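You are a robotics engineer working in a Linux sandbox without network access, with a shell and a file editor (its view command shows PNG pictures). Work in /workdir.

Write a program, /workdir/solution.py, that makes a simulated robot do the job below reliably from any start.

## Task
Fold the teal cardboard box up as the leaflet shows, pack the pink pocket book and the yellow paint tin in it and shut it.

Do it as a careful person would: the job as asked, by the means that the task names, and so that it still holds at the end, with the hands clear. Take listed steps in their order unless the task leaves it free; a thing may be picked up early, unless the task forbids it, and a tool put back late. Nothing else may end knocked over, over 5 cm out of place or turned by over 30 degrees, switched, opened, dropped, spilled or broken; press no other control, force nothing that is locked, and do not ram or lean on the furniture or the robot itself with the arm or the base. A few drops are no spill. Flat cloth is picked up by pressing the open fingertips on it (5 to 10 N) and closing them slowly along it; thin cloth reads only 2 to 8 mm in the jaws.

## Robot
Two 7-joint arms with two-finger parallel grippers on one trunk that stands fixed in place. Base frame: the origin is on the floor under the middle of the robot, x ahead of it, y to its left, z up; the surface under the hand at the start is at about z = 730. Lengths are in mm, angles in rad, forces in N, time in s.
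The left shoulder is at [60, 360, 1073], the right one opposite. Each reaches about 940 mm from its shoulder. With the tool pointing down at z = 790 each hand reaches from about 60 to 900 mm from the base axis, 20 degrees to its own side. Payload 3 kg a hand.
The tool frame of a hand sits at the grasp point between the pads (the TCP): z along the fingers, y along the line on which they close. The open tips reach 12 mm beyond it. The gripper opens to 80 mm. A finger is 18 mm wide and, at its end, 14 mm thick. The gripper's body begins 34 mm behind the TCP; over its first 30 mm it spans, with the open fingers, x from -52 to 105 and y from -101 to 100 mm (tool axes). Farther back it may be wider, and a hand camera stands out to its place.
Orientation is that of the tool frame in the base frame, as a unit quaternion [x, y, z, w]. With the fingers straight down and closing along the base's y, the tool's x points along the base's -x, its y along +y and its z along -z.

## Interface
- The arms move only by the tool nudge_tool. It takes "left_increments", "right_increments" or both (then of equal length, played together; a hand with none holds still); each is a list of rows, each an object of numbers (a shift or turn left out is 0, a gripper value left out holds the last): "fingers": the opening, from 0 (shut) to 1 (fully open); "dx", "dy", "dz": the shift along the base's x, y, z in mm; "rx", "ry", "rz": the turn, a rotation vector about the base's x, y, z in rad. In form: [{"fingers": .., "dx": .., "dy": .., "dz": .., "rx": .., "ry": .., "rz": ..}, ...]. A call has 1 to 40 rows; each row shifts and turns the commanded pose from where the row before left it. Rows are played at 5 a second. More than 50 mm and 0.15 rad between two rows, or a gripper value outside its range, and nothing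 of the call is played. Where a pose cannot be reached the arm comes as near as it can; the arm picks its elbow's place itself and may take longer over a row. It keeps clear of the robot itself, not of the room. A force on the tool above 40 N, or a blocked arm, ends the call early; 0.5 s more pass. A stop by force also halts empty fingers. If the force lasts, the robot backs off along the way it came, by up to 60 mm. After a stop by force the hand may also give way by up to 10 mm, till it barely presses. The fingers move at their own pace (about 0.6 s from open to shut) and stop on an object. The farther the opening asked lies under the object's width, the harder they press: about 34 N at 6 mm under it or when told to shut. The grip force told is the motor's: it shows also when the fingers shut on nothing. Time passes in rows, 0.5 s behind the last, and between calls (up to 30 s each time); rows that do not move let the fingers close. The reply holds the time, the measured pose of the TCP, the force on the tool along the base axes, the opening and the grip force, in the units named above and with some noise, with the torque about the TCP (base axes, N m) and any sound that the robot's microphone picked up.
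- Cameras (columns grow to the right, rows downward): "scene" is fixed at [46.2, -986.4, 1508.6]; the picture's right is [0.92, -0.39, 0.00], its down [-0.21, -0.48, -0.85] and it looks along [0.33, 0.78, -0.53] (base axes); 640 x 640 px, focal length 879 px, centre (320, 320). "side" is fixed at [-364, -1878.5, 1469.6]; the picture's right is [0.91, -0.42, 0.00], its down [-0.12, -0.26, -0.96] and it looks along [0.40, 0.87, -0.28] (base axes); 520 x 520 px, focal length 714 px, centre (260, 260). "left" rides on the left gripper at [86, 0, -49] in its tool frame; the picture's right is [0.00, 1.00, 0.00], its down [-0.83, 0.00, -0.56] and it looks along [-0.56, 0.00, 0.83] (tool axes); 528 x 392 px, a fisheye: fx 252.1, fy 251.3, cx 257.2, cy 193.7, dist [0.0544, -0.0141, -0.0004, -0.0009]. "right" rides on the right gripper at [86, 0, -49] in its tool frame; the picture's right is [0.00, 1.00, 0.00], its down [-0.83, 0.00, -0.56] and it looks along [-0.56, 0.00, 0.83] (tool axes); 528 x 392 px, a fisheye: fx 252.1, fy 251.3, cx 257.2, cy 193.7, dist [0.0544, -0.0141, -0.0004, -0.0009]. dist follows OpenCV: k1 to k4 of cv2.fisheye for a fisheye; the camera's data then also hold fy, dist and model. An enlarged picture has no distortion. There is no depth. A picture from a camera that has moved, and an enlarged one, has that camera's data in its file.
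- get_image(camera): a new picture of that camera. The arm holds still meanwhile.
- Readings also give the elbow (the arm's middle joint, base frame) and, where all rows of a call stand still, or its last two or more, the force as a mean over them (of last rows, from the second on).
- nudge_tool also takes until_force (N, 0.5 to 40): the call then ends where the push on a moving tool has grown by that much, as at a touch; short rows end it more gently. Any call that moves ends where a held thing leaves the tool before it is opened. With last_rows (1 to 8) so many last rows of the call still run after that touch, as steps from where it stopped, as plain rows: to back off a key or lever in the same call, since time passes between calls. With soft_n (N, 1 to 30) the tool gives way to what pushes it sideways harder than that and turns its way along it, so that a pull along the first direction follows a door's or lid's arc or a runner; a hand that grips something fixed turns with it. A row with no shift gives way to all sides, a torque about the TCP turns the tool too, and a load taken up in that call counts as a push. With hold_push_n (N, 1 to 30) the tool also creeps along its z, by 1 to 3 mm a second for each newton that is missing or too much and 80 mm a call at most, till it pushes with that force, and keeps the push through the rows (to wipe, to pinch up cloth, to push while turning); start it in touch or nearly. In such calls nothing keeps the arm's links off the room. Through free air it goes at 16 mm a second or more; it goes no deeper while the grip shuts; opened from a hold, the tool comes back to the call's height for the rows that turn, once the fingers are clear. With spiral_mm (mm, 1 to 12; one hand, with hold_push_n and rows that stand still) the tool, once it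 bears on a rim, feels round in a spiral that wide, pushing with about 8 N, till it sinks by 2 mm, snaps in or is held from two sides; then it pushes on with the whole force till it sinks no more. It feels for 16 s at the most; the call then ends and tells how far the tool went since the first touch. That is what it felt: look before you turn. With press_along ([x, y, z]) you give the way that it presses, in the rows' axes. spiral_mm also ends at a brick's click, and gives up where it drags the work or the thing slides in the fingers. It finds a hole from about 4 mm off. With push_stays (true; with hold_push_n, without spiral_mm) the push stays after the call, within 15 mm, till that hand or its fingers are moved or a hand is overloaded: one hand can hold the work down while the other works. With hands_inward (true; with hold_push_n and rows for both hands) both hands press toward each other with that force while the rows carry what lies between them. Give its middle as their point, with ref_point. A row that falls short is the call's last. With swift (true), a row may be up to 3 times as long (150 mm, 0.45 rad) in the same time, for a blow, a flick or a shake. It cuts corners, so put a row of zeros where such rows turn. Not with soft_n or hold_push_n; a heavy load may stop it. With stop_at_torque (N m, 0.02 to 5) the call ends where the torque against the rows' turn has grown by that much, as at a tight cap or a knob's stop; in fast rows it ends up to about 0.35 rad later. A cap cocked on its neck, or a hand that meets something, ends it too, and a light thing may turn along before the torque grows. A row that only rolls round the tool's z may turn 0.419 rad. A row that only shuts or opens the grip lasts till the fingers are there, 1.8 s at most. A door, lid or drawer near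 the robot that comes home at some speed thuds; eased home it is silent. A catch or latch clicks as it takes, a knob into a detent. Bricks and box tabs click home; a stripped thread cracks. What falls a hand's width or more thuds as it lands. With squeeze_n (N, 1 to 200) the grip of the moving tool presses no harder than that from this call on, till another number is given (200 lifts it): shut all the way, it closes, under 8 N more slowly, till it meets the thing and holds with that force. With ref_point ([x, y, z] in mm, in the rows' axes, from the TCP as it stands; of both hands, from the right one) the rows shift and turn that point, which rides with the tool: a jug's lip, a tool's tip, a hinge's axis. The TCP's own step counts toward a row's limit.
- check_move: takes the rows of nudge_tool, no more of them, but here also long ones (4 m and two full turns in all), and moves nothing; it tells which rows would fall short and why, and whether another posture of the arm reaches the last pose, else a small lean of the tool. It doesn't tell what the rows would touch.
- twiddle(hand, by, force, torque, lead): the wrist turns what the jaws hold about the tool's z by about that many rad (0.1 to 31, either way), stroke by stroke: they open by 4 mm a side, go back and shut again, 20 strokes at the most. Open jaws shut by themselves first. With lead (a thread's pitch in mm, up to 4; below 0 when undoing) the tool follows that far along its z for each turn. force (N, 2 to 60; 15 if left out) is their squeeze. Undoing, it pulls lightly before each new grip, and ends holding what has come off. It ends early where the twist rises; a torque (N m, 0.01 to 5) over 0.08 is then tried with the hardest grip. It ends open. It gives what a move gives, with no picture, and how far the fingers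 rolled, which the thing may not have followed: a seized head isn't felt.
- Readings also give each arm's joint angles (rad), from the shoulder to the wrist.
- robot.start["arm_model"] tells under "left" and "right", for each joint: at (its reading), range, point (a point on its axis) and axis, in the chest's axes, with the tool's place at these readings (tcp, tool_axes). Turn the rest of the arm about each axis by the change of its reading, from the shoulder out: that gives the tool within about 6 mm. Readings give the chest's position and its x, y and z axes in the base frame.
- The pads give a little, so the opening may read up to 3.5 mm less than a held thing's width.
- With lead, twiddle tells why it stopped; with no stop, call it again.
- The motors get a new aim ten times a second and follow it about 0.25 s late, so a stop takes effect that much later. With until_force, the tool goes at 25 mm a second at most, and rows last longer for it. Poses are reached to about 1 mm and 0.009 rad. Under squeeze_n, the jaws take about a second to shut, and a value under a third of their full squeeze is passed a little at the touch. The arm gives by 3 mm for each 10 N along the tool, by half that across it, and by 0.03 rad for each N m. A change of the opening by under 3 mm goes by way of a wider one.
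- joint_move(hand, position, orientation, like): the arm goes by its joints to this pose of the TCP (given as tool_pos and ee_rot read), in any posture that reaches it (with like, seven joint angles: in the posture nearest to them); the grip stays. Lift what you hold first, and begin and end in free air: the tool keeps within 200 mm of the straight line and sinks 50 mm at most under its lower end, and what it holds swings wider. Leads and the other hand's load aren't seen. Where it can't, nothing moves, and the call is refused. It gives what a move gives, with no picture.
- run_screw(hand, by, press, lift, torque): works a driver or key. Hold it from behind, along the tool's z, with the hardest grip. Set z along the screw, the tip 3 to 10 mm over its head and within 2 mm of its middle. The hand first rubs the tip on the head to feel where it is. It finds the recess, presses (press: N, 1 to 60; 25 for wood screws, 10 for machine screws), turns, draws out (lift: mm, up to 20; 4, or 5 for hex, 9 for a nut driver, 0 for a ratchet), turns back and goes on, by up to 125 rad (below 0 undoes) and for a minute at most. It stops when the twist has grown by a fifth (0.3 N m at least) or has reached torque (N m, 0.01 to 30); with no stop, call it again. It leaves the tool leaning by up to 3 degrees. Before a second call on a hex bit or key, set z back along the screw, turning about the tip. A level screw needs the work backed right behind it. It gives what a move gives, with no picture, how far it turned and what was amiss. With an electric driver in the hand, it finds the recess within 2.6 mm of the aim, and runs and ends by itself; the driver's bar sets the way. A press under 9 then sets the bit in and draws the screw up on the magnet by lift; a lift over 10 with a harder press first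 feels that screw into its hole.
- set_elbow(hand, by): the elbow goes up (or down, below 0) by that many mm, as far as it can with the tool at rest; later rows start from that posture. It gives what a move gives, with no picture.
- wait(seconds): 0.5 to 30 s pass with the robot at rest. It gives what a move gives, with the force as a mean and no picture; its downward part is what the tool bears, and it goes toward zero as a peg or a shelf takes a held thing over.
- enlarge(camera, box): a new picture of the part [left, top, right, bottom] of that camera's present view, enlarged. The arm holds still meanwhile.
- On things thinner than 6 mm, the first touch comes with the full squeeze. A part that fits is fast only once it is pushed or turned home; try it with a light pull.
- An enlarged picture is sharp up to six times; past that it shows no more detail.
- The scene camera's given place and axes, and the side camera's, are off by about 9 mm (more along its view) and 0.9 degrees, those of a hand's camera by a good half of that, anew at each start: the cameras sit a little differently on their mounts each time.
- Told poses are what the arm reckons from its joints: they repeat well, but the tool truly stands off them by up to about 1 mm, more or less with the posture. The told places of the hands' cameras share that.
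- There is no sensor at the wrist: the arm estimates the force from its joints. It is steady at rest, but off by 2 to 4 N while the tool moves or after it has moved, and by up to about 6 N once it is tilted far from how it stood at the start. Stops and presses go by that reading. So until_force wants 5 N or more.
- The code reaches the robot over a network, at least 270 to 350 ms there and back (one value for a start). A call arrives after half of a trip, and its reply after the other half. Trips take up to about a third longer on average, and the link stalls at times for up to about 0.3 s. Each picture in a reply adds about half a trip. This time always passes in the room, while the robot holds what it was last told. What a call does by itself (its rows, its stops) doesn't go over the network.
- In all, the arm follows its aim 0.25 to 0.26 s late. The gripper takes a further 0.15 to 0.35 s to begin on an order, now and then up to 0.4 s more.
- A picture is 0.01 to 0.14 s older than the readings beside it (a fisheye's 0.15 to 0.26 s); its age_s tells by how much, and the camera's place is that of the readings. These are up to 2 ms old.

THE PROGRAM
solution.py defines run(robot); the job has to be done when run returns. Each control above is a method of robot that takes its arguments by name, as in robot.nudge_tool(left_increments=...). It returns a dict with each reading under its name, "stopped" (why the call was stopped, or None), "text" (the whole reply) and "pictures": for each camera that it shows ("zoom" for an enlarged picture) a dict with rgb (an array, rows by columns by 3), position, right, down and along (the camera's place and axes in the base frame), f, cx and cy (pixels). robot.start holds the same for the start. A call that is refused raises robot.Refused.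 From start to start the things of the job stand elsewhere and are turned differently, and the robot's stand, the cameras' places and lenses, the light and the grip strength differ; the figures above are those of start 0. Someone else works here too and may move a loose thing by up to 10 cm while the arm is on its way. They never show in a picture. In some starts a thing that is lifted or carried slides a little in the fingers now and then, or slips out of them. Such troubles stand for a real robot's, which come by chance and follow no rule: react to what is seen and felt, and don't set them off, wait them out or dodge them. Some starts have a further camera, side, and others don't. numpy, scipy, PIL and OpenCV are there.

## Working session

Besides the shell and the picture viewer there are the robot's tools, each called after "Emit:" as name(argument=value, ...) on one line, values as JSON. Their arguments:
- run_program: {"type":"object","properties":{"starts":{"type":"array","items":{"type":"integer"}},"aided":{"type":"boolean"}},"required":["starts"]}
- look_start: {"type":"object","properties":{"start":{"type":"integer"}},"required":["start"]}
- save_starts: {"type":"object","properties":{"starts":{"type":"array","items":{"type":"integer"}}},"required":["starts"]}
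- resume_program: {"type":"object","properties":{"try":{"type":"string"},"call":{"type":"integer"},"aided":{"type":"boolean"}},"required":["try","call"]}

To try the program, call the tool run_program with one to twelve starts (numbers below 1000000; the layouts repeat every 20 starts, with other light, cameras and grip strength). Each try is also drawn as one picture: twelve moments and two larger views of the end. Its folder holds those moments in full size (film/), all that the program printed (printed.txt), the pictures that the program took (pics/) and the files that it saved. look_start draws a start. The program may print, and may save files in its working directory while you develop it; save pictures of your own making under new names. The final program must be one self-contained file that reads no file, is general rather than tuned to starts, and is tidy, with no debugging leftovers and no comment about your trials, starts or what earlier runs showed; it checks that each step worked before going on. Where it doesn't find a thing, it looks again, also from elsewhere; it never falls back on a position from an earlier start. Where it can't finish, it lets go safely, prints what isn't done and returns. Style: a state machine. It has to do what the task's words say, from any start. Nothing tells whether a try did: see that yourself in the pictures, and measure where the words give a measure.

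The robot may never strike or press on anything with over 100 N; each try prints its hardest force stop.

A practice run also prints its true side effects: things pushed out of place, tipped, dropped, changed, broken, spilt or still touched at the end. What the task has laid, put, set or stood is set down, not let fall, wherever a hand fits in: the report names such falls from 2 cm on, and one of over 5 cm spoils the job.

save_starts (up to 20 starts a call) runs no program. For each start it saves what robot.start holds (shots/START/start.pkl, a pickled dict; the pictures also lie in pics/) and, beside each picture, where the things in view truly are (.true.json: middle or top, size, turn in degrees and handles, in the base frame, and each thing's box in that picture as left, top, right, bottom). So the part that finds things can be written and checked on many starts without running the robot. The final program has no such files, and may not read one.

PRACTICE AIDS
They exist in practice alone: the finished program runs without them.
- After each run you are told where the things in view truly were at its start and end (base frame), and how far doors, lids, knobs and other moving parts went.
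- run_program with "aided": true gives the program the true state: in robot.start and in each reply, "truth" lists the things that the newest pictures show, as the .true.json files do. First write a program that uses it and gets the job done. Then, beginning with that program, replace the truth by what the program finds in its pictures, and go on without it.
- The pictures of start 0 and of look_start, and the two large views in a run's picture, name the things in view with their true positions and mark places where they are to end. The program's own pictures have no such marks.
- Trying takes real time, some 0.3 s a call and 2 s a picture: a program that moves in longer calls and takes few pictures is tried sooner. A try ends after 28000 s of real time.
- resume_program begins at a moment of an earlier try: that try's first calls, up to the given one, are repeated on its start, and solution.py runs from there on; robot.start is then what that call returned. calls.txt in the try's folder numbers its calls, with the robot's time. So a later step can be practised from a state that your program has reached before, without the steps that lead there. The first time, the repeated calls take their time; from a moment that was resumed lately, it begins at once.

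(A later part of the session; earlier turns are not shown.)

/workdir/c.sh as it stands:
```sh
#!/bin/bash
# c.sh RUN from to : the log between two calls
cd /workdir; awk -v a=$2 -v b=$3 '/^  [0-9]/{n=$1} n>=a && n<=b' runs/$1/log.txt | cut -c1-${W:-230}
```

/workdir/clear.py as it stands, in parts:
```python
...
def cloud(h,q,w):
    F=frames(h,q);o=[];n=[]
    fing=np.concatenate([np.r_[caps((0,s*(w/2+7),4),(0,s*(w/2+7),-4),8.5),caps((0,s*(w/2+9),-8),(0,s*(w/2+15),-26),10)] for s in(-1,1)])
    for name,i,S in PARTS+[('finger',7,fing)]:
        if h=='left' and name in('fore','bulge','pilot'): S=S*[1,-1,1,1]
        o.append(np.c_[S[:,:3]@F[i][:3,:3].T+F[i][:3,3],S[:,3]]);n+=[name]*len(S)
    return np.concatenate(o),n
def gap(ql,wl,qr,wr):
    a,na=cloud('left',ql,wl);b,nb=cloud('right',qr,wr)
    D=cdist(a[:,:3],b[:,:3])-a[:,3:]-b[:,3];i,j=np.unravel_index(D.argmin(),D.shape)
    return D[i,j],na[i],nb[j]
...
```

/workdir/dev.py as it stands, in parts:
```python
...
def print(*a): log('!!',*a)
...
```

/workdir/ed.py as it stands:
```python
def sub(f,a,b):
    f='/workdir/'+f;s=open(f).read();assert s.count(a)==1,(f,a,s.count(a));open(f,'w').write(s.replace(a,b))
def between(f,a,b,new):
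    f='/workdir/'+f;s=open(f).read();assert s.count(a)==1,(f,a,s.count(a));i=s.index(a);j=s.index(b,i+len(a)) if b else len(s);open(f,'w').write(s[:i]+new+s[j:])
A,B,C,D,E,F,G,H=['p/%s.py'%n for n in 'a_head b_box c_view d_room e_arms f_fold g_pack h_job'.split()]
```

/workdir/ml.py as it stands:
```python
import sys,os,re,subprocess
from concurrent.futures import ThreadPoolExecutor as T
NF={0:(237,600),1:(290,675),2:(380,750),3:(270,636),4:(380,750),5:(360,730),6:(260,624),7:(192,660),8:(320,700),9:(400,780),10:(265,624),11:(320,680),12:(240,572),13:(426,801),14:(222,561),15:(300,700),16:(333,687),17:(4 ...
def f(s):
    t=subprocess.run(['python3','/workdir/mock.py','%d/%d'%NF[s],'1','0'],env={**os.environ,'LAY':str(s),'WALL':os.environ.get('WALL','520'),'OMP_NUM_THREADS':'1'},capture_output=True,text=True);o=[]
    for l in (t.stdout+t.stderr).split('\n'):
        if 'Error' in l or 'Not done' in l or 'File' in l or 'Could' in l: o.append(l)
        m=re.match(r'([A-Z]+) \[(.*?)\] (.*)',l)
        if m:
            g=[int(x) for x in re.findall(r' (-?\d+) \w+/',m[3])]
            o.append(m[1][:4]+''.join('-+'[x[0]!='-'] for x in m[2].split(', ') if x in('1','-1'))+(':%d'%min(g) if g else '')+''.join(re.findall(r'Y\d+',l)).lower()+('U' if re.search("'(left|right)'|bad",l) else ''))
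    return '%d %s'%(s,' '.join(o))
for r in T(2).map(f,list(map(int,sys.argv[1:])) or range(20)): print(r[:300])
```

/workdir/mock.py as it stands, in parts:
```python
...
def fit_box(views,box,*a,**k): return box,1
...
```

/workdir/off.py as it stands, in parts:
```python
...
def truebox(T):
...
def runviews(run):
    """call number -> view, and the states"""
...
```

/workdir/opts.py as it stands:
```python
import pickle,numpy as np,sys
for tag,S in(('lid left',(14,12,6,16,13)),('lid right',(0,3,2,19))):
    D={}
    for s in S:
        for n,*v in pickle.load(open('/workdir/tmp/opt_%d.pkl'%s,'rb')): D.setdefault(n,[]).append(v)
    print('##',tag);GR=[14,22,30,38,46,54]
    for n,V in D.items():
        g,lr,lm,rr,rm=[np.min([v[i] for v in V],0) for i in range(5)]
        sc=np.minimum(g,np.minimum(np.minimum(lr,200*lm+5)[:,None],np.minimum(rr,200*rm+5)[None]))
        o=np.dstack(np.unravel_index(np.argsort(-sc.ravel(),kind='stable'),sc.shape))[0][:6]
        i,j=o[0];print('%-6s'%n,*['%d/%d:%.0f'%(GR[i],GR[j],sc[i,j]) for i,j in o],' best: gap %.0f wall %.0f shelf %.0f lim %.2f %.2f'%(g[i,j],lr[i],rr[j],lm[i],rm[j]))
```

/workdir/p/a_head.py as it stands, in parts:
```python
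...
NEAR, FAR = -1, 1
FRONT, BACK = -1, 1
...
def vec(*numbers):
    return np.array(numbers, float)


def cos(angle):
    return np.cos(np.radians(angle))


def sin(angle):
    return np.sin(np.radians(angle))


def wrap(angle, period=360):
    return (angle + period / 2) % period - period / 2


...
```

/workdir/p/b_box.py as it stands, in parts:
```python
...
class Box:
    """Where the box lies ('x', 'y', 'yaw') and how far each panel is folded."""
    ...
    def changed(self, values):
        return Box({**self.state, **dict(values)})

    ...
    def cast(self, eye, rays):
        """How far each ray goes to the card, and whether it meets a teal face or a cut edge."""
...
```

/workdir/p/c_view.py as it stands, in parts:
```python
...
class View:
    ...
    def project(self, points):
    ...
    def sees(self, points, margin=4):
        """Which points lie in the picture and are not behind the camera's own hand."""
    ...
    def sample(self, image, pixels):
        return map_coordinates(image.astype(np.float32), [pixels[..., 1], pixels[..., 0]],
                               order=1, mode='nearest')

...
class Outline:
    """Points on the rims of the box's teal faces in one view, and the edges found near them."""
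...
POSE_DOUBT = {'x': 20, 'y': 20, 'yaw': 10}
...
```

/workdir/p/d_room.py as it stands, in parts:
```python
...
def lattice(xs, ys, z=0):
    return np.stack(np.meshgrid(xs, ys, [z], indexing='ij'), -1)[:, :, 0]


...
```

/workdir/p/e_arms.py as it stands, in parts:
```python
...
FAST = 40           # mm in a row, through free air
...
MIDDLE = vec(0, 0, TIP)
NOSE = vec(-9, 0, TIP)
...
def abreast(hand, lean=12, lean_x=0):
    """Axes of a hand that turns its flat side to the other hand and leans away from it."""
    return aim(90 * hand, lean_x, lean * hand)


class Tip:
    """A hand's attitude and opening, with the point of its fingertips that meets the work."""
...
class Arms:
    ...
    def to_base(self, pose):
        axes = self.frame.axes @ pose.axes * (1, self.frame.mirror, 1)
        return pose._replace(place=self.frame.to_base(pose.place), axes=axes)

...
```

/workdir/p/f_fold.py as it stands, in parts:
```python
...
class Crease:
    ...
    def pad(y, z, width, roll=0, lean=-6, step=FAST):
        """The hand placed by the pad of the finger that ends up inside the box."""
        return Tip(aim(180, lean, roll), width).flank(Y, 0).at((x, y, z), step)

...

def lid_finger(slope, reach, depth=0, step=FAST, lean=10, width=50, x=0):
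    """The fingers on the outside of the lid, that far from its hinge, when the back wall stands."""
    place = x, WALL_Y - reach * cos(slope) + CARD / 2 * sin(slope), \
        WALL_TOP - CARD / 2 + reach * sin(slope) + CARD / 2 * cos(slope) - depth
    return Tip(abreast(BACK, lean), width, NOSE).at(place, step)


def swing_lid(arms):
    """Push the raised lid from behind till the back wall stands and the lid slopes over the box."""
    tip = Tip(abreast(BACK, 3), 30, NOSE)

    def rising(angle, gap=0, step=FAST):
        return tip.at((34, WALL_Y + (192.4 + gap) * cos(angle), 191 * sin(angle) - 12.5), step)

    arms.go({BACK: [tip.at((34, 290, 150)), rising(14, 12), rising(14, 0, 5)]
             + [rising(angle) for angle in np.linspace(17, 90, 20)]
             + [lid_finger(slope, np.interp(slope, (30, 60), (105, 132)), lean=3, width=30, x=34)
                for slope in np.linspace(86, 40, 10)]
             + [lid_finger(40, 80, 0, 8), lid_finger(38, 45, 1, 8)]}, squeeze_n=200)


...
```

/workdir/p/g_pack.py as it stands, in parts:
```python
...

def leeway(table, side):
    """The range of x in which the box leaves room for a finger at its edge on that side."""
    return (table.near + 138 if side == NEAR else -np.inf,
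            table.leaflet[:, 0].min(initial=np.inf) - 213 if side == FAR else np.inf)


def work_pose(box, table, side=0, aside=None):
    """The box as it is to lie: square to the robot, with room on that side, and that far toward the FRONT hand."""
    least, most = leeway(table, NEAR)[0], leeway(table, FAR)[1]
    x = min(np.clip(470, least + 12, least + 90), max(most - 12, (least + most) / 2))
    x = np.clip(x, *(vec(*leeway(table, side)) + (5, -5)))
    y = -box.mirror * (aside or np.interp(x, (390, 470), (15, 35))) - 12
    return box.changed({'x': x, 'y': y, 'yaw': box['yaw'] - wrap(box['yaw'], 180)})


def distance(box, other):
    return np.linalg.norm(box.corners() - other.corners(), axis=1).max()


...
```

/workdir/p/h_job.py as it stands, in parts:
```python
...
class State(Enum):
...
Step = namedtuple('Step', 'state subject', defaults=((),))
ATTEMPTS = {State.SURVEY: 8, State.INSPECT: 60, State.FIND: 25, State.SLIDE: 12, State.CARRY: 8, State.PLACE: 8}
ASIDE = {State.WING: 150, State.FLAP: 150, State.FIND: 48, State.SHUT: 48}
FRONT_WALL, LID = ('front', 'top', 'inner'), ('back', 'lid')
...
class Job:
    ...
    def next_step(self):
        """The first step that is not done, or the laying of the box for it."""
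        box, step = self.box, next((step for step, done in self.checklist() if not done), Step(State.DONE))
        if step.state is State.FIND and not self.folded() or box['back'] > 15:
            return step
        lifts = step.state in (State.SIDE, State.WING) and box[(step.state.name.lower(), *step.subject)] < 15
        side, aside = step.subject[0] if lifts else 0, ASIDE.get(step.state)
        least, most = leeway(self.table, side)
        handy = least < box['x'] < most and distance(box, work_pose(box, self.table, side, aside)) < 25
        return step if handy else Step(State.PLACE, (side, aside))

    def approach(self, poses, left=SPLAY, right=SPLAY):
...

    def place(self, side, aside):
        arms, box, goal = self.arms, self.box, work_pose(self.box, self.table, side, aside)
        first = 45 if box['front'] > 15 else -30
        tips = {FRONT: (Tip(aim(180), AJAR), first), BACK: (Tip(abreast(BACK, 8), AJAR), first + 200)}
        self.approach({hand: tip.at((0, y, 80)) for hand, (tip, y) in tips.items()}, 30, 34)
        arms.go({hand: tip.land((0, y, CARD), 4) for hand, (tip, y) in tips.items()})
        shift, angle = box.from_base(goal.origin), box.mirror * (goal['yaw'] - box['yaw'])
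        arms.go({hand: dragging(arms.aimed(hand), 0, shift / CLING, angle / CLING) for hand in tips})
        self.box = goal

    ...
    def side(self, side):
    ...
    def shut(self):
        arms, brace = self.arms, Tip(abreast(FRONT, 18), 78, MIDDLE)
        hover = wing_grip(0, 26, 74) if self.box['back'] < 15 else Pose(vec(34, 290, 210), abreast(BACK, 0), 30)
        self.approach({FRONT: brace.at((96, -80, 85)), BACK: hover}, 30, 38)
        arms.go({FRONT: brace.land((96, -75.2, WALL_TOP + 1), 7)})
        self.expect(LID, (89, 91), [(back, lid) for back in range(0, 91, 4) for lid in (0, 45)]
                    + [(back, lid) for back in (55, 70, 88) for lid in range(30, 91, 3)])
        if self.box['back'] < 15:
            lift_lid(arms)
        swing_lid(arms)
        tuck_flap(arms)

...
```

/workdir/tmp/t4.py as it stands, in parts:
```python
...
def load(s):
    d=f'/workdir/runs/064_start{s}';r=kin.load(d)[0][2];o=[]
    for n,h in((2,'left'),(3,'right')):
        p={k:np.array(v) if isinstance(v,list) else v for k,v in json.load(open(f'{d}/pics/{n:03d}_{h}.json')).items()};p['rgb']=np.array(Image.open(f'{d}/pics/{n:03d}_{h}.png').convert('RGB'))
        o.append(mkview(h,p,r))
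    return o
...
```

```bash
cd /workdir && W=260 ./c.sh 070_start0 297 322; W=170 ./c.sh 070_start16 315 338
```

```text
  298 JM left [0. 0.1 0.4 2.5 -0.1 0.6 -1.1] dq 0.03 t698 |
  299 f[96 -84 97] e[0. -0.3 0.4] F[1 -1 1] w80 b[-77 230 78] e[-0.8 0.1 -0.2] F[-1 1 0] w26 |
    fit 3 share 0.41 moved 1.2 (0.1s)
  302 f[96 -79 62] e[0.3 0.1 5.4] F[-1 -4 15] w80 |
  303 f[97 -79 62] e[0.5 0.2 5.3] F[-1 -1 15] w80 b[-77 229 35] e[-1. -0.2 0. ] F[0 0 1] w3 | ya=180 z=1
  304 f[97 -79 62] e[0.9 0.1 5.4] F[0 -2 13] w80 b[-77 163 152] e[-0.8 -0.3 -0.5] F[-1 2 0] w26 | ba=14 li=-1 eFb=85 eNb=86 z=0 wN=92
  305 f[97 -79 62] e[0.9 -0.3 5.3] F[2 0 15] w80 b[33 23 175] e[-0.5 19.2 29.1] F[-1 2 2] w30 | ba=90 li=28 eFb=90 z=1 ## right hand out of reach, approached as far as the arm can: row 38 (row 38: the arm would meet the other arm; short by 11.0 mm and 0.0 rad)
  306 f[97 -79 62] e[0.9 0.1 5.1] F[2 -2 27] w80 b[33 13 165] e[33.4 -40. 77. ] F[-1 2 3] w30 | li=34 ## right hand out of reach, approached as far as the arm can: row 4 (row 4: the arm would meet the other arm; short by 9.0 mm and 0.0 rad)
  307 f[98 -79 64] e[1.5 -0. 7.1] F[2 -3 8] w80 b[36 7 154] e[36.1 -45.9 65.8] F[0 0 1] w30 | x=385 y=39 ya=-179 li=38 z=0 ## stopped in row 4 (left hand): the force on the tool passed its limit at 41 N (the readings are from after the stop); the commanded pos
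  308 f[98 -79 64] e[1.5 0.4 7.2] F[0 -1 29] w80 b[-2 55 91] e[-1.5 1.6 2.9] F[-1 1 4] w50 | li=41 eNb=90
  309 f[96 -128 69] e[-0.4 0.8 -1.7] F[1 0 0] w80 | y=40 li=40
  310 f[0 -126 72] e[0. -0.2 -2.3] F[1 -2 2] w44 b[0 47 79] e[-0.2 0.9 3.4] F[-1 1 5] w50 | y=41 li=60
  311 f[1 -78 66] e[1.4 -3.3 -0.1] F[-2 -20 9] w44 b[0 53 80] e[0.1 6.6 3.9] F[-2 16 8] w50 | x=387 y=40 ya=180 ba=84 li=67 eFb=89 eNb=89 ti=1 z=1 fl=86
  312 b[0 53 80] e[0.5 9.4 14.3] F[0 3 3] w50 | x=386 y=37 ya=-180 ti=0 z=0 fl=88 ## stopped in row 7 (right hand): the force on the tool passed its limit at 44 N (the readings are from after the stop); the commanded pose is now the measured one
  313 f[0 -78 66] e[-0.4 -2.8 -0.5] F[0 -5 0] w44 b[1 44 69] e[0.6 0.3 3. ] F[-2 8 13] w50 | ba=90 li=79 eFb=90 eNb=90 fl=109
  314 f[0 -102 71] e[0. -1.5 0.7] F[1 0 1] w44 b[1 43 66] e[0.8 -0.5 0.3] F[0 3 6] w50 | li=85 fl=94
  315 b[1 43 63] e[0.6 -0. 5.7] F[-3 8 21] w50 | li=92 fl=88
  316 f[0 -60 60] e[-0.5 -1.2 0. ] F[1 -2 1] w44 b[1 42 63] e[0.8 -0.5 5.7] F[-2 6 21] w50 |
  317 b[1 41 63] e[1.4 -1.2 5.5] F[-1 2 20] w50 | y=39
  318 b[0 92 116] e[0.3 -0.9 -1.6] F[-1 1 1] w50 | ba=88 li=94 sF=90 sN=90 fl=86
  319 f[0 -61 84] e[-0.2 -1.6 0. ] F[0 -3 0] w44 |
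== 319 t=771 INSPECT 
  320 f[490 -150 209] e[0.1 -0.5 -0.9] F[-2 0 1] w80 b[490 151 210] e[-0.1 1.4 -0.4] F[1 1 1] w80 |
    fit 10 share 0.49 moved 17.7 (0.2s)
    fit 10 share 0.47 moved 5.7 (0.2s)
!! Could not see how far the box is folded: it is not where it was. Looking again.
== 322 t=773 SURVEY 
  316 JM right [-0.6 0.2 1. 2.5 -0.2 0.6 -0.9] dq 0.04 t725 |
  317 JM left [0.1 0.1 0.4 2.5 -0.1 0.6 -1.1] dq 0.05 t729 |
  318 f[96 -84 96] e[-0.2 -0.7 -0.3] F[-1 0 2] w80 b[-76 229 78] e[-0.5 -0.7 -0.1] F[-1 1 0] w26 |
    fit 3 share 0.40 moved 2.2 (0.1s)
  321 f[97 -78 63] e[0.7 0.7 6.2] F[-2 0 17] w80 |
  322 f[97 -78 63] e[0.8 0.6 6.1] F[0 0 16] w80 b[-76 229 36] e[0.2 -0.7 0.6] F[1 1 -2] w3 | z=1
  323 f[97 -78 63] e[1.1 0.6 6.1] F[0 -1 15] w80 b[-76 163 153] e[-0.2 -0.4 0.3] F[0 1 0] w26 | ba=14 li=-1 z=0 wN=92
  324 f[97 -79 63] e[1.2 0.4 6.1] F[-2 -1 15] w80 b[34 3 146] e[0.2 -0.9 0.2] F[1 2 -1] w30 | ba=90 li=44 eFb=90
  325 f[97 -78 63] e[1.2 0.5 6.1] F[0 -2 15] w80 b[0 52 88] e[0.4 -1. 0.4] F[-1 1 2] w50 | li=51 eNb=90
  326 f[95 -128 71] e[-0.6 0.6 0.2] F[2 0 1] w80 |
  327 f[0 -126 74] e[-0.2 -0.1 -0.4] F[0 1 1] w44 b[1 46 77] e[0.5 -0.3 1.1] F[1 2 2] w50 | y=-60 li=68
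  328 f[0 -75 67] e[-0.4 -0.4 0.5] F[1 -2 0] w44 | fl=105
  329 b[1 44 69] e[0.5 0. 2.9] F[0 4 7] w50 | li=81 fl=110
  330 f[0 -101 71] e[-0.3 -0.1 0.7] F[1 1 0] w44 | li=85 fl=94
  331 b[1 42 64] e[0.7 -0.5 6.1] F[-3 6 14] w50 | li=92 fl=88
  332 f[0 -59 61] e[-0.4 0. 0.3] F[1 0 1] w44 b[1 42 64] e[1.1 -0.9 6.1] F[-3 5 13] w50 |
  333 b[2 41 63] e[1.9 -1.3 5.9] F[-1 3 12] w50 | x=475 y=-61
  334 b[0 92 117] e[0.3 -1. -0.5] F[0 1 -1] w50 | ba=88 li=94 fl=86
  335 f[0 -59 85] e[-0.2 0. 0.3] F[0 0 1] w44 |
== 335 t=797 INSPECT 
  336 f[490 -150 210] e[-0.3 0.4 0.4] F[0 0 0] w80 b[490 149 210] e[0. -1.3 -0.5] F[0 2 -1] w80 |
    fit 10 share 0.51 moved 3.4 (0.2s)
    fit 10 share 0.57 moved 4.4 (0.2s)
   seen fr=89.5 to=88.0(+1.7) in=91.0(-1.9) ba=88.6 li=87.9(-5.7) fl=79.8(-6.3) sN=89.0 eNf=89.5 eNb=85.0(-4.4) wN=92.4 sF=89.0 eFf=89.5 eFb=86.1(-3.3) wF=94.5 x=472.4(-2
!! The box is folded, packed and shut.
```

```bash
cd /workdir && cat off.py mont.py; ls runs/070_start0/pics | tail -14; LAY=0 NOPACK=1 python3 mock.py 237/600 1 14 | grep -E 'SHUT|steps'
```

```text
"""offline helpers"""
import pickle,glob,time,sys,os
sys.path.insert(0,"/workdir")
from PIL import Image
for f in('a_head','b_box','c_view','d_room'): exec(compile(open('/workdir/p/%s.py'%f).read(),f,'exec'))
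np.set_printoptions(precision=2,suppress=True,linewidth=200)
Pose=namedtuple('Pose','place axes width')
def mkview(h,pic,r,mount=np.zeros(6)):
    return View(h,pic,Pose(vec(*r[h+'_tool_pos']),Rotation.from_quat(r[h+'_ee_rot']).as_matrix(),r[h+'_width']),mount)
def truebox(T):
    T={k.replace('teal cardboard box','').strip() or 'box':v for k,v in T.items()}
    b=T['box'];M={'left side':(-81.5,0),'right side':(81.5,0),'front wall':(0,-76.6),'back wall':(0,76.7)}
    if abs(T.get('back wall',{}).get('now',9))<2:
        M['lid']=(0,124.6)
        if abs(T.get('lid',{}).get('now',9))<2: M['lid flap']=(0,267.6)
    if abs(T.get('front wall',{}).get('now',9))<1: M['wall top']=(0,-124.6);M['inner wall']=(0,-131.3)
    a=np.array([0j]+[complex(*M[k]) for k in M if k in T]);q=np.array([complex(*b['centre'][:2])]+[complex(*T[k]['pivot'][:2]) for k in M if k in T])
    e=np.sum((q-q.mean())*np.conj(a-a.mean()))+3000*np.exp(1j*np.radians(b['yaw']));e/=abs(e);o=q.mean()-e*a.mean()
    st={'x':o.real,'y':o.imag,'yaw':np.degrees(np.angle(e))};m=1 if e.real>0 else -1
    N={'front wall':'front','wall top':'top','inner wall':'inner','back wall':'back','lid':'lid','lid flap':'flap'}
    for w,s in(('left',-m),('right',m)): N.update({w+' side':('side',s),w+' front ear':('ear',s,-1),w+' back ear':('ear',s,1),w+' lid wing':('wing',s)})
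    for k,n in N.items():
        if k in T: st[n]=T[k]['now']
    return st
def draw(views,box,outs,name='tmp/a.png',cols=3,k=1.2):
    ims=[]
    for v,o in zip(views,outs):
        im=cv2.resize(np.clip(v.picture['rgb']*1.4,0,255).astype('u1'),None,fx=k,fy=k,interpolation=cv2.INTER_CUBIC)
        e=o.errors(box.frames())
        for t,n,x in zip(o.targets,o.normals,e):
            a=(t+.5)*k-.5;cv2.line(im,tuple((a*16).astype(int)),tuple(((a+n*x*10)*16).astype(int)),(255,0,0) if abs(x)>1.2 else (255,255,0),1,cv2.LINE_AA,4)
        ims.append(im)
    while len(ims)%cols: ims.append(ims[0]*0)
    Image.fromarray(np.vstack([np.hstack(ims[i:i+cols]) for i in range(0,len(ims),cols)])).save('/workdir/'+name)
import json,kin
def runviews(run):
    """call number -> view, and the states"""
    d='/workdir/runs/'+run;V={};r={};T={};S=[]
    f=open(d+'/states.pkl','rb')
    try:
        while True: S.append(pickle.load(f))
    except EOFError: pass
    M=S[-1][1][2]['mounts'];r=dict(S[0][1][2]['readings'])
    files=sorted(glob.glob(d+'/pics/*_left.png')+glob.glob(d+'/pics/*_right.png'));tr=kin.load(d)
    k=sum(1 for n,a,x in tr if n=='get_image' and a['camera'] in('left','right'));files=files[len(files)-k:]
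    for n,a,x in tr:
        r={**r,**x};T={**T,**{t['name']:t for t in x.get('truth',[])}}
        if n=='get_image' and a['camera'] in('left','right'):
            def mk(f=files.pop(0),h=a['camera'],r=r,T=T):
                p={k:np.array(v) if isinstance(v,list) else v for k,v in json.load(open(f[:-3]+'json')).items()};p['rgb']=np.array(Image.open(f).convert('RGB'))
                v=mkview(h,p,r,M[h]);v.T=T;v.file=f;return v
            V[x['n']]=mk
    return V,S
import sys
from PIL import Image, ImageDraw
def mont(files,out,cols=3,w=None,rot=0):
    ims=[Image.open(f).convert('RGB') for f in files]
    if rot: ims=[i.rotate(rot,expand=True) for i in ims]
    if w: ims=[i.resize((w,int(i.height*w/i.width)),Image.LANCZOS) for i in ims]
    W=max(i.width for i in ims);H=max(i.height for i in ims)
    rows=(len(ims)+cols-1)//cols
    M=Image.new('RGB',(W*cols,H*rows))
    for k,i in enumerate(ims):
        ImageDraw.Draw(i).text((3,3),files[k].split('/')[-1][:-4],fill=(255,255,0))
        M.paste(i,(W*(k%cols),H*(k//cols)))
    M.save(out)
if __name__=='__main__':
    mont(sys.argv[5:],sys.argv[1],int(sys.argv[2]),int(sys.argv[3]) or None,int(sys.argv[4]))
374_left.json
374_left.png
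376_right.json
376_right.png
377_left.json
377_left.png
379_right.json
379_right.png
380_left.json
380_left.png
382_right.json
382_right.png
383_left.json
383_left.png
SHUT [] c5 -11 bulge/wrist @40/40; c6 -5 bulge/wrist @3/13
553 s 36 steps
```

```bash
cd /workdir && cat > tmp/t1.py <<'E'
exec(open('/workdir/off.py').read())
ims=[]
for run,ns in(('070_start0',(321,322)),('070_start16',(337,338))):
    V,S=runviews(run);vs=[V[n]() for n in ns]
    st={('side',-1):89.5,('side',1):89.5,('wing',1):93,('wing',-1):93,**{('ear',s,e):89.5 for s in(-1,1) for e in(-1,1)},**truebox(vs[1].T)}
    b=Box(st);print({k:round(v,1) for k,v in st.items()})
    b2,sh=fit_box(vs,b,POSE_DOUBT,reaches=(6,3,2));print(sh,b2['x'],b2['y'],b2['yaw'])
    for v in vs:
        k=2.2
        cap={};s0=Outline.search
        def s(self,p,n,r): cap['p']=p;cap['o']=s0(self,p,n,r);return cap['o']
        Outline.search=s;o=Outline(v,b,3);Outline.search=s0
        im=cv2.resize(np.clip(v.picture['rgb']*1.5,0,255).astype('u1'),None,fx=k,fy=k,interpolation=cv2.INTER_CUBIC)
        for p,t,f in zip(cap['p'],*cap['o']):
            cv2.circle(im,tuple((((p+.5)*k-.5)*16).astype(int)),20,(255,255,0) if f and np.linalg.norm(t-p)<1.2 else (255,128,255) if f else (255,0,0),-1,cv2.LINE_AA,4)
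        c=(v.project(b.to_base(vec(0,0,30)))*k).astype(int);im=np.pad(im,((300,300),(300,300),(0,0)))
        ims.append(im[c[1]+60:c[1]+540,c[0]+20:c[0]+580])
Image.fromarray(np.vstack([np.hstack(ims[:2]),np.hstack(ims[2:])])).save('/workdir/tmp/a.png')
E
python3 tmp/t1.py
```

```text
{('side', -1): 89.5, ('side', 1): 89.5, ('wing', 1): 93.5, ('wing', -1): 91.6, ('ear', -1, -1): 89.6, ('ear', -1, 1): 89.4, ('ear', 1, -1): 89.6, ('ear', 1, 1): 89.4, 'x': np.float64(385.6), 'y': np.float64(38.8), 'yaw': np.float64(-179.8), 'front': 89.4, 'top': 88.1, 'inner': 91.0, 'back': 87.4, 'lid': 93.5, 'flap': 86.1}
0.46706586826347307 383.6688930485044 39.071970862308895 -180.46258104383125
{('side', -1): 89.5, ('side', 1): 89.5, ('wing', 1): 94.1, ('wing', -1): 91.5, ('ear', -1, -1): 89.6, ('ear', -1, 1): 89.4, ('ear', 1, -1): 89.6, ('ear', 1, 1): 89.4, 'x': np.float64(474.4), 'y': np.float64(-60.8), 'yaw': np.float64(-0.6), 'front': 89.4, 'top': 86.3, 'inner': 92.9, 'back': 87.5, 'lid': 93.6, 'flap': 86.1}
0.5491525423728814 472.88512470981374 -58.981936446738814 -0.6901182009065397
```

View /workdir/tmp/a.png

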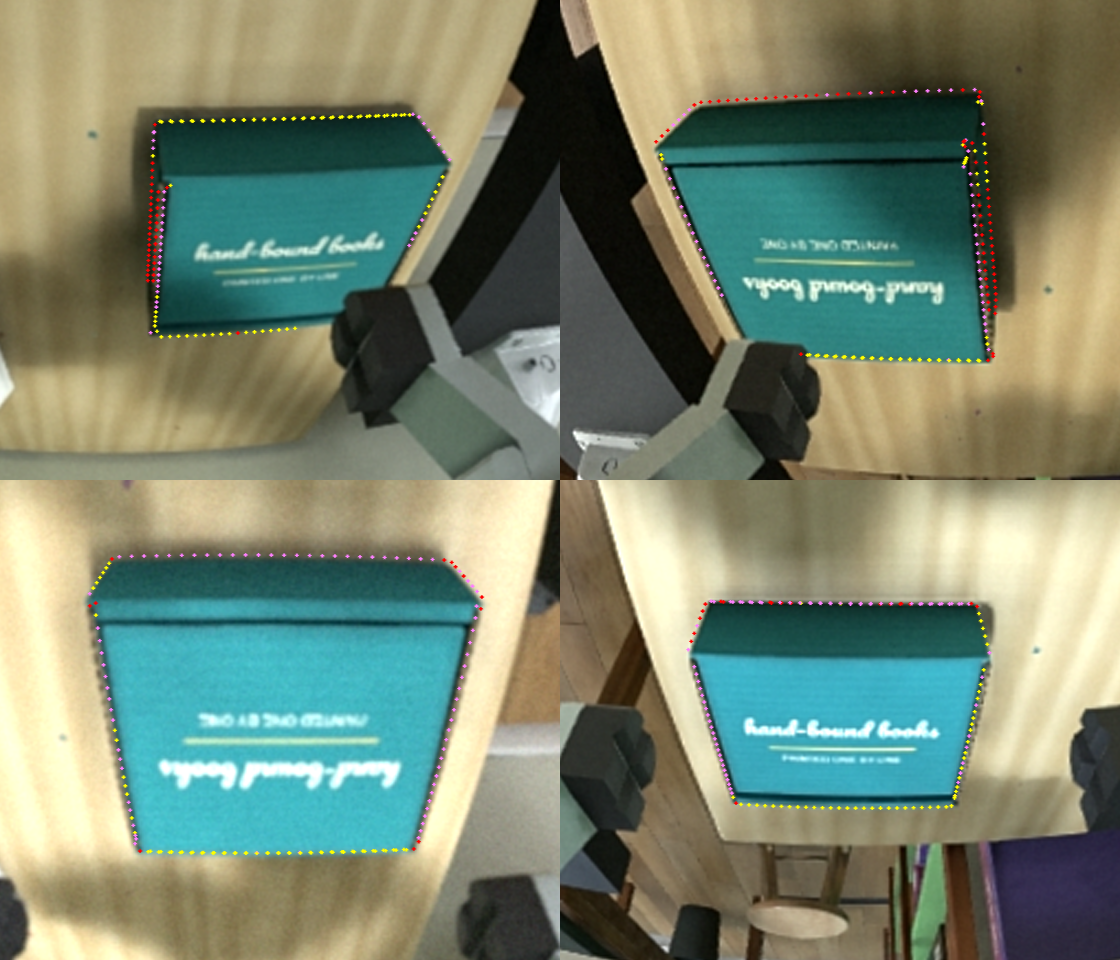

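```bash
cd /workdir && cat > tmp/t2.py <<'E'
exec(open('/workdir/off.py').read())
def stray(views,box,far):
    points=box.to_base(lattice(np.arange(-170,171,5),np.arange(-230,361,5)).reshape(-1,3));points=points[points[:,0]<far];a=[]
    for view in views:
        teal=cv2.erode(view.teal.astype(np.uint8),np.ones((7,7),np.uint8))
        p=points[view.sees(points)&(view.sample(teal,view.project(points))>.5)]
        a.append(25*np.isinf(box.cast(view.eye,p-view.eye)[0]).sum() if len(p) else 0)
    return max(a)
for run in sys.argv[1:]:
    V,S=runviews(run);ns=sorted(V);out=[]
    for i,(n,(step,J,A)) in enumerate(S):
        name=step[2][0][1]
        if name in('SURVEY','FIND','SLIDE') or J['box'] is None: continue
        end=S[i+1][0] if i+1<len(S) else 9999
        k=[m for m in ns if n<m<=end][-2:]
        if len(k)<2 or i+1==len(S): continue
        b=Box((S[i+1][1][1] if name=='INSPECT' else J)['box'][1]);vs=[V[m]() for m in k];far=J['table'][2][3][:,0].min()
        d=lambda r:min(stray(vs,b.changed({'x':b['x']+r*cos(a),'y':b['y']+r*sin(a)}),far) for a in range(0,360,45))
        out.append('%s %d/%d/%d'%(name[:3],stray(vs,b,far),d(12),d(30)))
    print(run,' | '.join(out))
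E
python3 tmp/t2.py 070_start0 070_start16
python3 - <<'E'
from ed import *
sub(H,"Tip(abreast(FRONT, 18), 78, MIDDLE)","Tip(abreast(FRONT, 26), 78, MIDDLE)")
E
export OMP_NUM_THREADS=1; for s in 14 12 6 16 13 0 3 2 19; do echo $s; done | xargs -P2 -I{} python3 opt.py {} SHUT; python3 opts.py
```

```text
070_start0 INS 0/1000/3750 | PLA 25/1200/3950 | INS 0/975/3900 | PLA 50/1200/3975 | INS 0/775/4075 | SID 0/125/950 | INS 0/1150/4825 | SID 0/125/1150 | INS 0/875/4200 | SID 0/250/1850 | INS 0/825/3675 | SID 100/100/1500 | INS 0/800/3725 | EAR 0/0/100 | INS 0/750/3675 | EAR 0/0/250 | INS 0/850/3700 | EAR 175/200/1850 | INS 0/725/3350 | EAR 0/175/1300 | INS 0/650/3225 | ROL 0/600/3700 | INS 0/350/3175 | LAT 0/675/3150 | INS 0/400/3075 | PLA 0/1200/5500 | INS 0/375/4600 | WIN 0/350/1375 | INS 0/225/4800 | WIN 0/275/1450 | INS 0/450/5000 | WIN 0/200/925 | INS 0/425/4050 | FLA 0/300/1400 | INS 0/25/1975 | PLA 0/1350/4000 | INS 0/450/4675 | CAR 0/0/2750 | CAR 0/100/2725 | INS 0/425/4625 | SHU 0/625/3400 | INS 0/0/550 | INS 0/0/2875 | INS 0/0/2950
070_start16 INS 325/2125/6750 | PLA 275/1225/4050 | INS 400/2250/6875 | SID 25/150/850 | INS 425/1950/6700 | PLA 0/1400/4825 | INS 425/2325/6900 | SID 25/75/1050 | INS 250/2000/6200 | SID 0/150/1650 | INS 0/1475/5125 | SID 50/100/1675 | INS 0/1500/4925 | EAR 0/0/250 | INS 0/1325/4600 | EAR 0/0/250 | INS 0/1325/4550 | EAR 25/200/1000 | INS 0/1350/4575 | EAR 25/175/1900 | INS 0/1200/4325 | ROL 0/650/4125 | INS 0/950/5975 | LAT 0/1850/5975 | INS 0/975/5925 | PLA 0/1550/5200 | INS 0/1225/5350 | WIN 0/400/1500 | INS 0/1500/5450 | WIN 0/400/1600 | INS 0/1075/5450 | WIN 0/400/1550 | INS 0/900/4650 | PLA 0/1450/5675 | INS 0/925/4575 | WIN 0/250/775 | INS 0/675/3750 | FLA 0/300/1075 | INS 0/800/2575 | PLA 0/1575/3175 | INS 0/750/4875 | CAR 125/100/1450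 | CAR 0/300/1625 | INS 0/675/4675 | SHU 0/675/4500
## lid left
SHUT   30/38:-2 30/46:-15 30/54:-29 30/14:-32 30/30:-34 30/22:-41  best: gap 17 wall 46 shelf -2 lim 0.02 0.11
## lid right
SHUT   22/38:-10 22/54:-10 30/54:-11 30/38:-11 14/54:-13 14/38:-13  best: gap -10 wall 77 shelf 19 lim 0.28 0.04
```

```bash
cd /workdir && cat clear.py | head -40; for L in 26 18 12; do for LX in 0 10 -10; do sed -i -E "s/brace = self.arms, Tip\(abreast\(FRONT, [^)]*\)/brace = self.arms, Tip(abreast(FRONT, $L, $LX)/" p/h_job.py; echo -n "$L $LX: "; LAY=0 NOPACK=1 WALL=500 python3 mock.py 237/600 1 14 | grep -E 'SHUT'; done; done
```

```text
from kin import *
from scipy.spatial.distance import cdist
def caps(a,b,r,d=12):
    a,b=np.array(a,float),np.array(b,float);n=int(np.linalg.norm(b-a)/d)+2
    return np.c_[np.linspace(a,b,n),np.full(n,r)]
def boxs(lo,hi,r=8):
    ax=[np.linspace(l+r,h-r,max(1,int((h-l-2*r)/9)+2)) for l,h in zip(lo,hi)]
    P=np.stack(np.meshgrid(*ax),-1).reshape(-1,3)
    k=np.zeros(len(P),bool)
    for i in range(3): k|=(P[:,i]==ax[i][0])|(P[:,i]==ax[i][-1])
    return np.c_[P[k],np.full(k.sum(),r)]
PARTS=[('elbow',3,caps((0,0,-60),(0,0,60),60)),('fore',4,np.r_[caps((0,0,-330),(0,0,-190),55),caps((0,40,-170),(0,85,-60),40)]),('bulge',4,caps((0,55,0),(0,85,0),49)),
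 ('l6',5,caps((0,0,0),(80,0,0),49)),('wrist',6,caps((0,0,-45),(0,0,75),46)),('pilot',6,caps((0,0,78),(0,60,78),28)),
 ('body',7,np.r_[boxs((-20,-101,-60),(20,101,-34)),boxs((-27,-101,-100),(27,101,-52),14)]),('block',7,boxs((-52,-15,-82),(-25,15,-44))),
 ('cam',7,np.r_[caps((25,0,-85),(85,0,-72),9),caps((91,-4,-67),(91,4,-67),17)])]
def cloud(h,q,w):
    F=frames(h,q);o=[];n=[]
    fing=np.concatenate([np.r_[caps((0,s*(w/2+7),4),(0,s*(w/2+7),-4),8.5),caps((0,s*(w/2+9),-8),(0,s*(w/2+15),-26),10)] for s in(-1,1)])
    for name,i,S in PARTS+[('finger',7,fing)]:
        if h=='left' and name in('fore','bulge','pilot'): S=S*[1,-1,1,1]
        o.append(np.c_[S[:,:3]@F[i][:3,:3].T+F[i][:3,3],S[:,3]]);n+=[name]*len(S)
    return np.concatenate(o),n
def gap(ql,wl,qr,wr):
    a,na=cloud('left',ql,wl);b,nb=cloud('right',qr,wr)
    D=cdist(a[:,:3],b[:,:3])-a[:,3:]-b[:,3];i,j=np.unravel_index(D.argmin(),D.shape)
    return D[i,j],na[i],nb[j]
if __name__=='__main__':
    import sys
    for d in sys.argv[1:]:
        try: tr=load(d)
        except Exception: continue
        o=[(*gap(r['left_joint angles'],r['left_width'],r['right_joint angles'],r['right_width']),i+1,'other arm' in r['text'],bool(r['stopped'])) for i,(n,k,r) in enumerate(tr) if 'left_width' in r]
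        if o: print(d,'min %.0f %s %s call %d'%min(o)[:4],['%.0f %s %s c%d %s'%(*x[:4],'guard' if x[4] else 'stop') for x in o if x[4] or x[5]][:4])
26 0: SHUT [] c5 -11 bulge/wrist @40/40; c6 1 bulge/wrist @3/13
26 10: SHUT [] c5 4 bulge/wrist @40/40
26 -10: SHUT [] c2 {'elbow'} unreachable; c5 -15 bulge/wrist @40/40; c6 -6 bulge/wrist @3/13; c7 {'elbow'} unreachable; Y538
18 0: SHUT [] c5 -11 bulge/wrist @40/40; c6 -5 bulge/wrist @3/13
18 10: SHUT [] c5 -13 bulge/wrist @40/40; c6 -1 bulge/wrist @3/13
18 -10: SHUT [] c5 7 bulge/body @40/40
12 0: SHUT [] c5 3 bulge/wrist @40/40; c6 6 bulge/wrist @3/13
12 10: SHUT [] c5 -18 bulge/wrist @40/40; c6 -7 bulge/wrist @3/13
12 -10: 
```

```bash
cd /workdir && sed -i -E "s/brace = self.arms, Tip\(abreast\(FRONT, [^)]*\)/brace = self.arms, Tip(abreast(FRONT, 18)/" p/h_job.py && cat > tmp/t3.py <<'E'
import sys;sys.path.insert(0,'/workdir')
from clear import *
np.set_printoptions(precision=2,suppress=True,linewidth=200)
for n,k,r in load('/workdir/runs/070_start0'):
    if r['n'] in(299,305,306,307):
        print(r['n'],np.array(r['left_joint angles']),np.array(r['right_joint angles']),gap(r['left_joint angles'],80,r['right_joint angles'],30))
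        if r['n']==306:
          for h in('left','right'):
            c,nm=cloud(h,r[h+'_joint angles'],30);nm=np.array(nm)
            print(h,{p:np.round(c[nm==p][[0,-1],:3]).astype(int).tolist() for p in('elbow','bulge','l6','wrist')},np.round(r[h+'_tool_pos']))
E
python3 tmp/t3.py
```

```text
299 [-0.16  0.35  0.64  2.52  0.36  0.22 -1.48] [-0.77  0.02  1.33  3.    0.01  0.17 -1.02] (np.float64(216.01180723274626), 'bulge', 'wrist')
305 [-0.1   0.46  0.58  2.48  0.31  0.15 -1.46] [ 0.07  0.2   0.71  2.37 -0.17  0.59 -0.66] (np.float64(10.677050195674596), 'bulge', 'block')
306 [-0.13  0.47  0.59  2.48  0.27  0.15 -1.44] [ 0.1   0.25  0.69  2.35 -0.22  0.57 -0.61] (np.float64(6.014859343065609), 'bulge', 'wrist')
left {'elbow': [[292, 394, 1308], [245, 287, 1339]], 'bulge': [[390, 135, 1003], [386, 107, 1012]], 'l6': [[397, 187, 986], [476, 177, 988]], 'wrist': [[485, 190, 1031], [483, 152, 917]]} [481. 111. 792.]
right {'elbow': [[151, -251, 1373], [234, -336, 1355]], 'bulge': [[322, -32, 1099], [297, -15, 1100]], 'l6': [[367, -64, 1097], [413, 2, 1101]], 'wrist': [[417, 6, 1146], [417, 12, 1026]]} [418.  19. 895.]
307 [-0.15  0.47  0.6   2.48  0.21  0.17 -1.38] [ 0.12  0.29  0.67  2.33 -0.26  0.56 -0.59] (np.float64(6.176390150995587), 'bulge', 'wrist')
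```

```bash
cd /workdir && python3 - <<'E'
from ed import *
sub(F,"(105, 132)), lean=3, width=30, x=34)","(105, 132)), width=30, x=34)")
sub(F,"step=FAST, lean=10, width=50, x=0)","step=FAST, width=50, x=0)")
sub(F,"Tip(abreast(BACK, lean), width, NOSE)","Tip(abreast(BACK, 10), width, NOSE)")
E
export OMP_NUM_THREADS=1; for s in 14 12 6 16 13 0 3 2 19; do echo $s; done | xargs -P2 -I{} python3 opt.py {} SHUT; python3 opts.py;  LAY=0 NOPACK=1 WALL=500 python3 mock.py 237/600 1 20 | grep -E 'SHUT'; W=150 ./c.sh 070_start0 133 170
```

```text
## lid left
SHUT   30/38:9 30/46:-2 30/54:-18 30/30:-33 30/14:-38 30/22:-48  best: gap 24 wall 46 shelf 15 lim 0.02 0.11
## lid right
SHUT   30/54:5 30/38:5 38/14:-14 38/22:-14 38/30:-14 38/38:-14  best: gap 5 wall 42 shelf 17 lim 0.23 0.09
SHUT [] c5 5 bulge/wrist @40/40; c6 8 bulge/wrist @3/13
  133 JM left [0.1 0.1 0.3 2.5 -0.1 0.6 -1.1] dq 0.10 t300 |
  134 JM right [0.6 0.1 -0.1 2.5 0. 0.6 -1.1] dq 0.06 t303 |
  135 f[-36 -200 76] e[-0.8 0.8 0.3] F[0 -1 0] w5 b[6 75 83] e[-0.6 -0.4 0.2] F[-1 1 1] w80 |
    fit 3 share 0.60 moved 1.5 (0.1s)
  138 b[7 74 16] e[-0.3 -0.9 10.6] F[-9 5 31] w80 | z=0
  139 f[-36 -200 14] e[-0.7 0.4 1.9] F[0 -1 4] w5 b[7 74 16] e[-0.3 -0.9 10.6] F[-9 5 32] w80 |
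  140 f[-36 -196 14] e[-0.5 -3.9 0.4] F[1 -13 3] w3 b[7 74 16] e[-0.2 -0.9 10.6] F[-9 5 31] w80 |
  141 f[-36 -162 83] e[-1.1 1. 0.1] F[-1 -2 -1] w5 b[7 74 16] e[0.1 -0.7 10.6] F[-9 5 30] w80 | fr=3 to=5 in=-2
  142 f[-36 -200 51] e[-0.5 0.7 0.4] F[0 -1 0] w5 b[7 74 16] e[0.1 -0.7 10.6] F[-9 4 29] w80 |
  143 f[-37 -120 103] e[-1.5 0.9 1.2] F[0 -4 1] w51 b[8 74 15] e[0.5 -0.9 10.4] F[-9 6 31] w80 | fr=56 to=51 in=12
  144 f[-36 -66 38] e[-1.2 1.7 2.4] F[0 1 5] w29 b[8 74 15] e[0.6 -0.9 10.4] F[-9 5 29] w80 | fr=89 to=98 in=46 sF=91 eFf=90 sN=90 eNf=90
  145 b[126 104 75] e[-0.9 -1. -0.4] F[-1 1 0] w80 |
  146 f[-43 -66 22] e[-0.8 1.1 0.4] F[0 -2 3] w30 | x=382 in=60 sF=90
  147 f[-43 -63 24] e[-0.7 1.7 2.2] F[0 -1 0] w27 | y=-1 fr=88 to=82 in=79 sF=89 sN=89 z=1 ## stopped in row 2 (left hand): the held thing left the to
  148 f[-42 -65 22] e[0.5 0.5 0.4] F[1 -1 1] w27 b[127 105 74] e[0.2 0.1 -0.6] F[0 1 1] w80 | x=383 y=0 to=84 in=77 z=0
  149 f[-42 -66 22] e[-0.4 0.7 0.2] F[0 -1 -1] w24 | y=2 in=79 ba=1 ti=1 z=2
  150 f[-42 -68 22] e[0.4 0.8 0.9] F[-1 -2 0] w17 | y=-0 fr=90 to=72 in=100 ## stopped in row 2 (left hand): the held thing left the tool; the command
  151 f[-42 -69 20] e[0.1 -0.2 -0.5] F[1 -2 1] w20 b[127 105 74] e[0.2 0.1 -0.5] F[-1 1 1] w80 | y=2 to=76 in=94 ba=0 eNb=85 ti=0 z=1
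  152 f[-42 -70 21] e[0.2 0.9 0.7] F[-1 -1 -1] w15 | to=71 in=103 eFb=84 ## stopped in row 2 (left hand): the held thing left the tool; the commanded 
  153 f[-42 -71 21] e[-0.4 -0.3 0.3] F[1 0 0] w15 b[127 105 74] e[0.1 0.1 -0.5] F[-1 1 0] w80 | z=0
  154 f[-42 -73 20] e[-0.2 -0.4 0.2] F[0 -1 1] w12 | to=70 in=109 z=1
  155 f[-42 -73 20] e[-0.3 -0.2 -0.1] F[1 0 0] w9 | to=73 in=107
  156 f[-42 -74 20] e[-0.5 -0.2 -0.2] F[2 -1 -1] w9 | ba=-1 ti=1 z=2
  157 f[-42 -74 20] e[-0.2 -0.8 -0.2] F[0 -1 2] w9 | x=384 z=3
  158 f[-43 -73 20] e[-0.9 -0. -0.4] F[1 -1 0] w9 | ba=-0 ti=0 z=1
== 158 t=354 INSPECT 
  159 b[340 74 20] e[-0.9 -0. -0.4] F[1 2 0] w31 | to=75 in=104 z=0
  160 b[341 74 79] e[-0.4 -0. -0.8] F[1 2 0] w31 |
  161 f[489 -150 170] e[-0.8 0.2 -0.2] F[-1 -1 -1] w80 b[489 150 170] e[-0.6 0.4 -0.4] F[0 0 1] w80 |
    fit 5 share 0.54 moved 2.9 (0.1s)
    fit 5 share 0.57 moved 0.8 (0.2s)
   seen fr=89.5 to=88.0(+12.9) in=91.0(-12.8) sN=89.0 eNf=89.5 eNb=85.5 sF=89.0 eFf=89.5 eFb=85.9(+1.9) x=383.2 y=0.5(-1.9) ya=-179.2 elb 400.0 -308.0
== 163 t=362 LATCH 
  164 JM left [0. 0.1 0.4 2.5 -0.1 0.6 -1.1] dq 0.01 t366 |
  165 f[0 -73 103] e[0.2 -0.4 0.4] F[1 -2 1] w0 |
    fit 3 share 0.64 moved 1.9 (0.1s)
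  168 f[-1 -71 63] e[-0.5 1.5 7.8] F[-4 -4 22] w0 | to=87 in=92 eFf=91 ## heard: click, click
== 168 t=375 INSPECT 
  169 b[382 72 62] e[-0.1 -1.8 7.2] F[0 1 -1] w22 | to=88 in=91 eFf=90 z=1
  170 b[382 74 80] e[-0.1 -0. 0. ] F[0 2 0] w22 |
```

```bash
cd /workdir && python3 - <<'E'
from ed import *
between(G,"def leeway(table, side):","def distance(box",'''def leeway(table, side):
    """The range of x in which the box leaves room for the hands, and for a finger at its flat edge on that side."""
    return (table.near + (138 if side == NEAR else 100),
            table.leaflet[:, 0].min(initial=np.inf) - (213 if side == FAR else ROOMX))


def work_pose(box, table, side=0, aside=None, tight_side=FAR):
    """The box as it is to lie: square to the robot, with room on that side, and that far toward the FRONT hand."""
    least, most = leeway(table, NEAR)[0], leeway(table, tight_side)[1]
    x = min(np.clip(470, least + 12, least + 90), max(most - 12, (least + most) / 2))
    x = np.clip(x, *(vec(*leeway(table, side)) + (5, -5)))
    y = -box.mirror * (aside or np.interp(x, (390, 470), (15, 35))) - 12
    return box.changed({'x': x, 'y': y, 'yaw': box['yaw'] - wrap(box['yaw'], 180)})


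''')
sub(H,"ASIDE = {State.WING: 150, State.FLAP: 150, State.FIND: 48, State.SHUT: 48}","import os;ROOMX=float(os.environ['RX']);AS=float(os.environ['AS'])\nLAYINGS = {State.WING: (150, FAR), State.FLAP: (150, FAR), State.FIND: (AS, 0), State.SHUT: (AS, 0)}")
sub(H,'''        side, aside = step.subject[0] if lifts else 0, ASIDE.get(step.state)
        least, most = leeway(self.table, side)
        handy = least < box['x'] < most and distance(box, work_pose(box, self.table, side, aside)) < 25
        return step if handy else Step(State.PLACE, (side, aside))
''','''        laying = step.subject[0] if lifts else 0, *LAYINGS.get(step.state, ())
        least, most = leeway(self.table, laying[0])
        handy = least < box['x'] < most and distance(box, work_pose(box, self.table, *laying)) < 25
        return step if handy else Step(State.PLACE, laying)
''')
sub(H,"def place(self, side, aside):","def place(self, *laying):")
sub(H,"work_pose(self.box, self.table, side, aside)","work_pose(self.box, self.table, *laying)")
E
export OMP_NUM_THREADS=1; for RX in 140; do for AS in 48 60 72; do export RX AS; echo $RX $AS; for s in 14 12 6 16 13 0 3 2 19; do echo $s; done | xargs -P2 -I{} python3 opt.py {} SHUT; python3 opts.py; done; done
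```

```text
140 48
## lid left
SHUT   38/30:0 30/30:0 46/30:-0 54/30:-1 54/22:-28 46/22:-28  best: gap 0 wall 26 shelf 32 lim 0.16 0.27
## lid right
SHUT   14/38:-30 22/38:-30 30/38:-30 38/38:-30 14/54:-30 22/54:-30  best: gap -29 wall 95 shelf -30 lim 0.48 0.23
140 60
## lid left
SHUT   54/30:-4 46/30:-4 38/30:-4 30/30:-4 54/14:-28 46/14:-28  best: gap -4 wall 3 shelf 20 lim 0.20 0.26
## lid right
SHUT   30/38:-18 30/30:-18 30/46:-18 30/54:-22 22/54:-25 22/46:-25  best: gap 6 wall 37 shelf -18 lim 0.39 0.25
140 72
## lid left
SHUT   54/30:-8 46/30:-8 38/30:-8 30/30:-8 54/14:-27 46/14:-27  best: gap -8 wall 7 shelf 8 lim 0.22 0.25
## lid right
SHUT   30/38:-6 30/30:-6 30/46:-6 30/54:-8 22/54:-26 22/46:-26  best: gap 4 wall 32 shelf -6 lim 0.37 0.27
```

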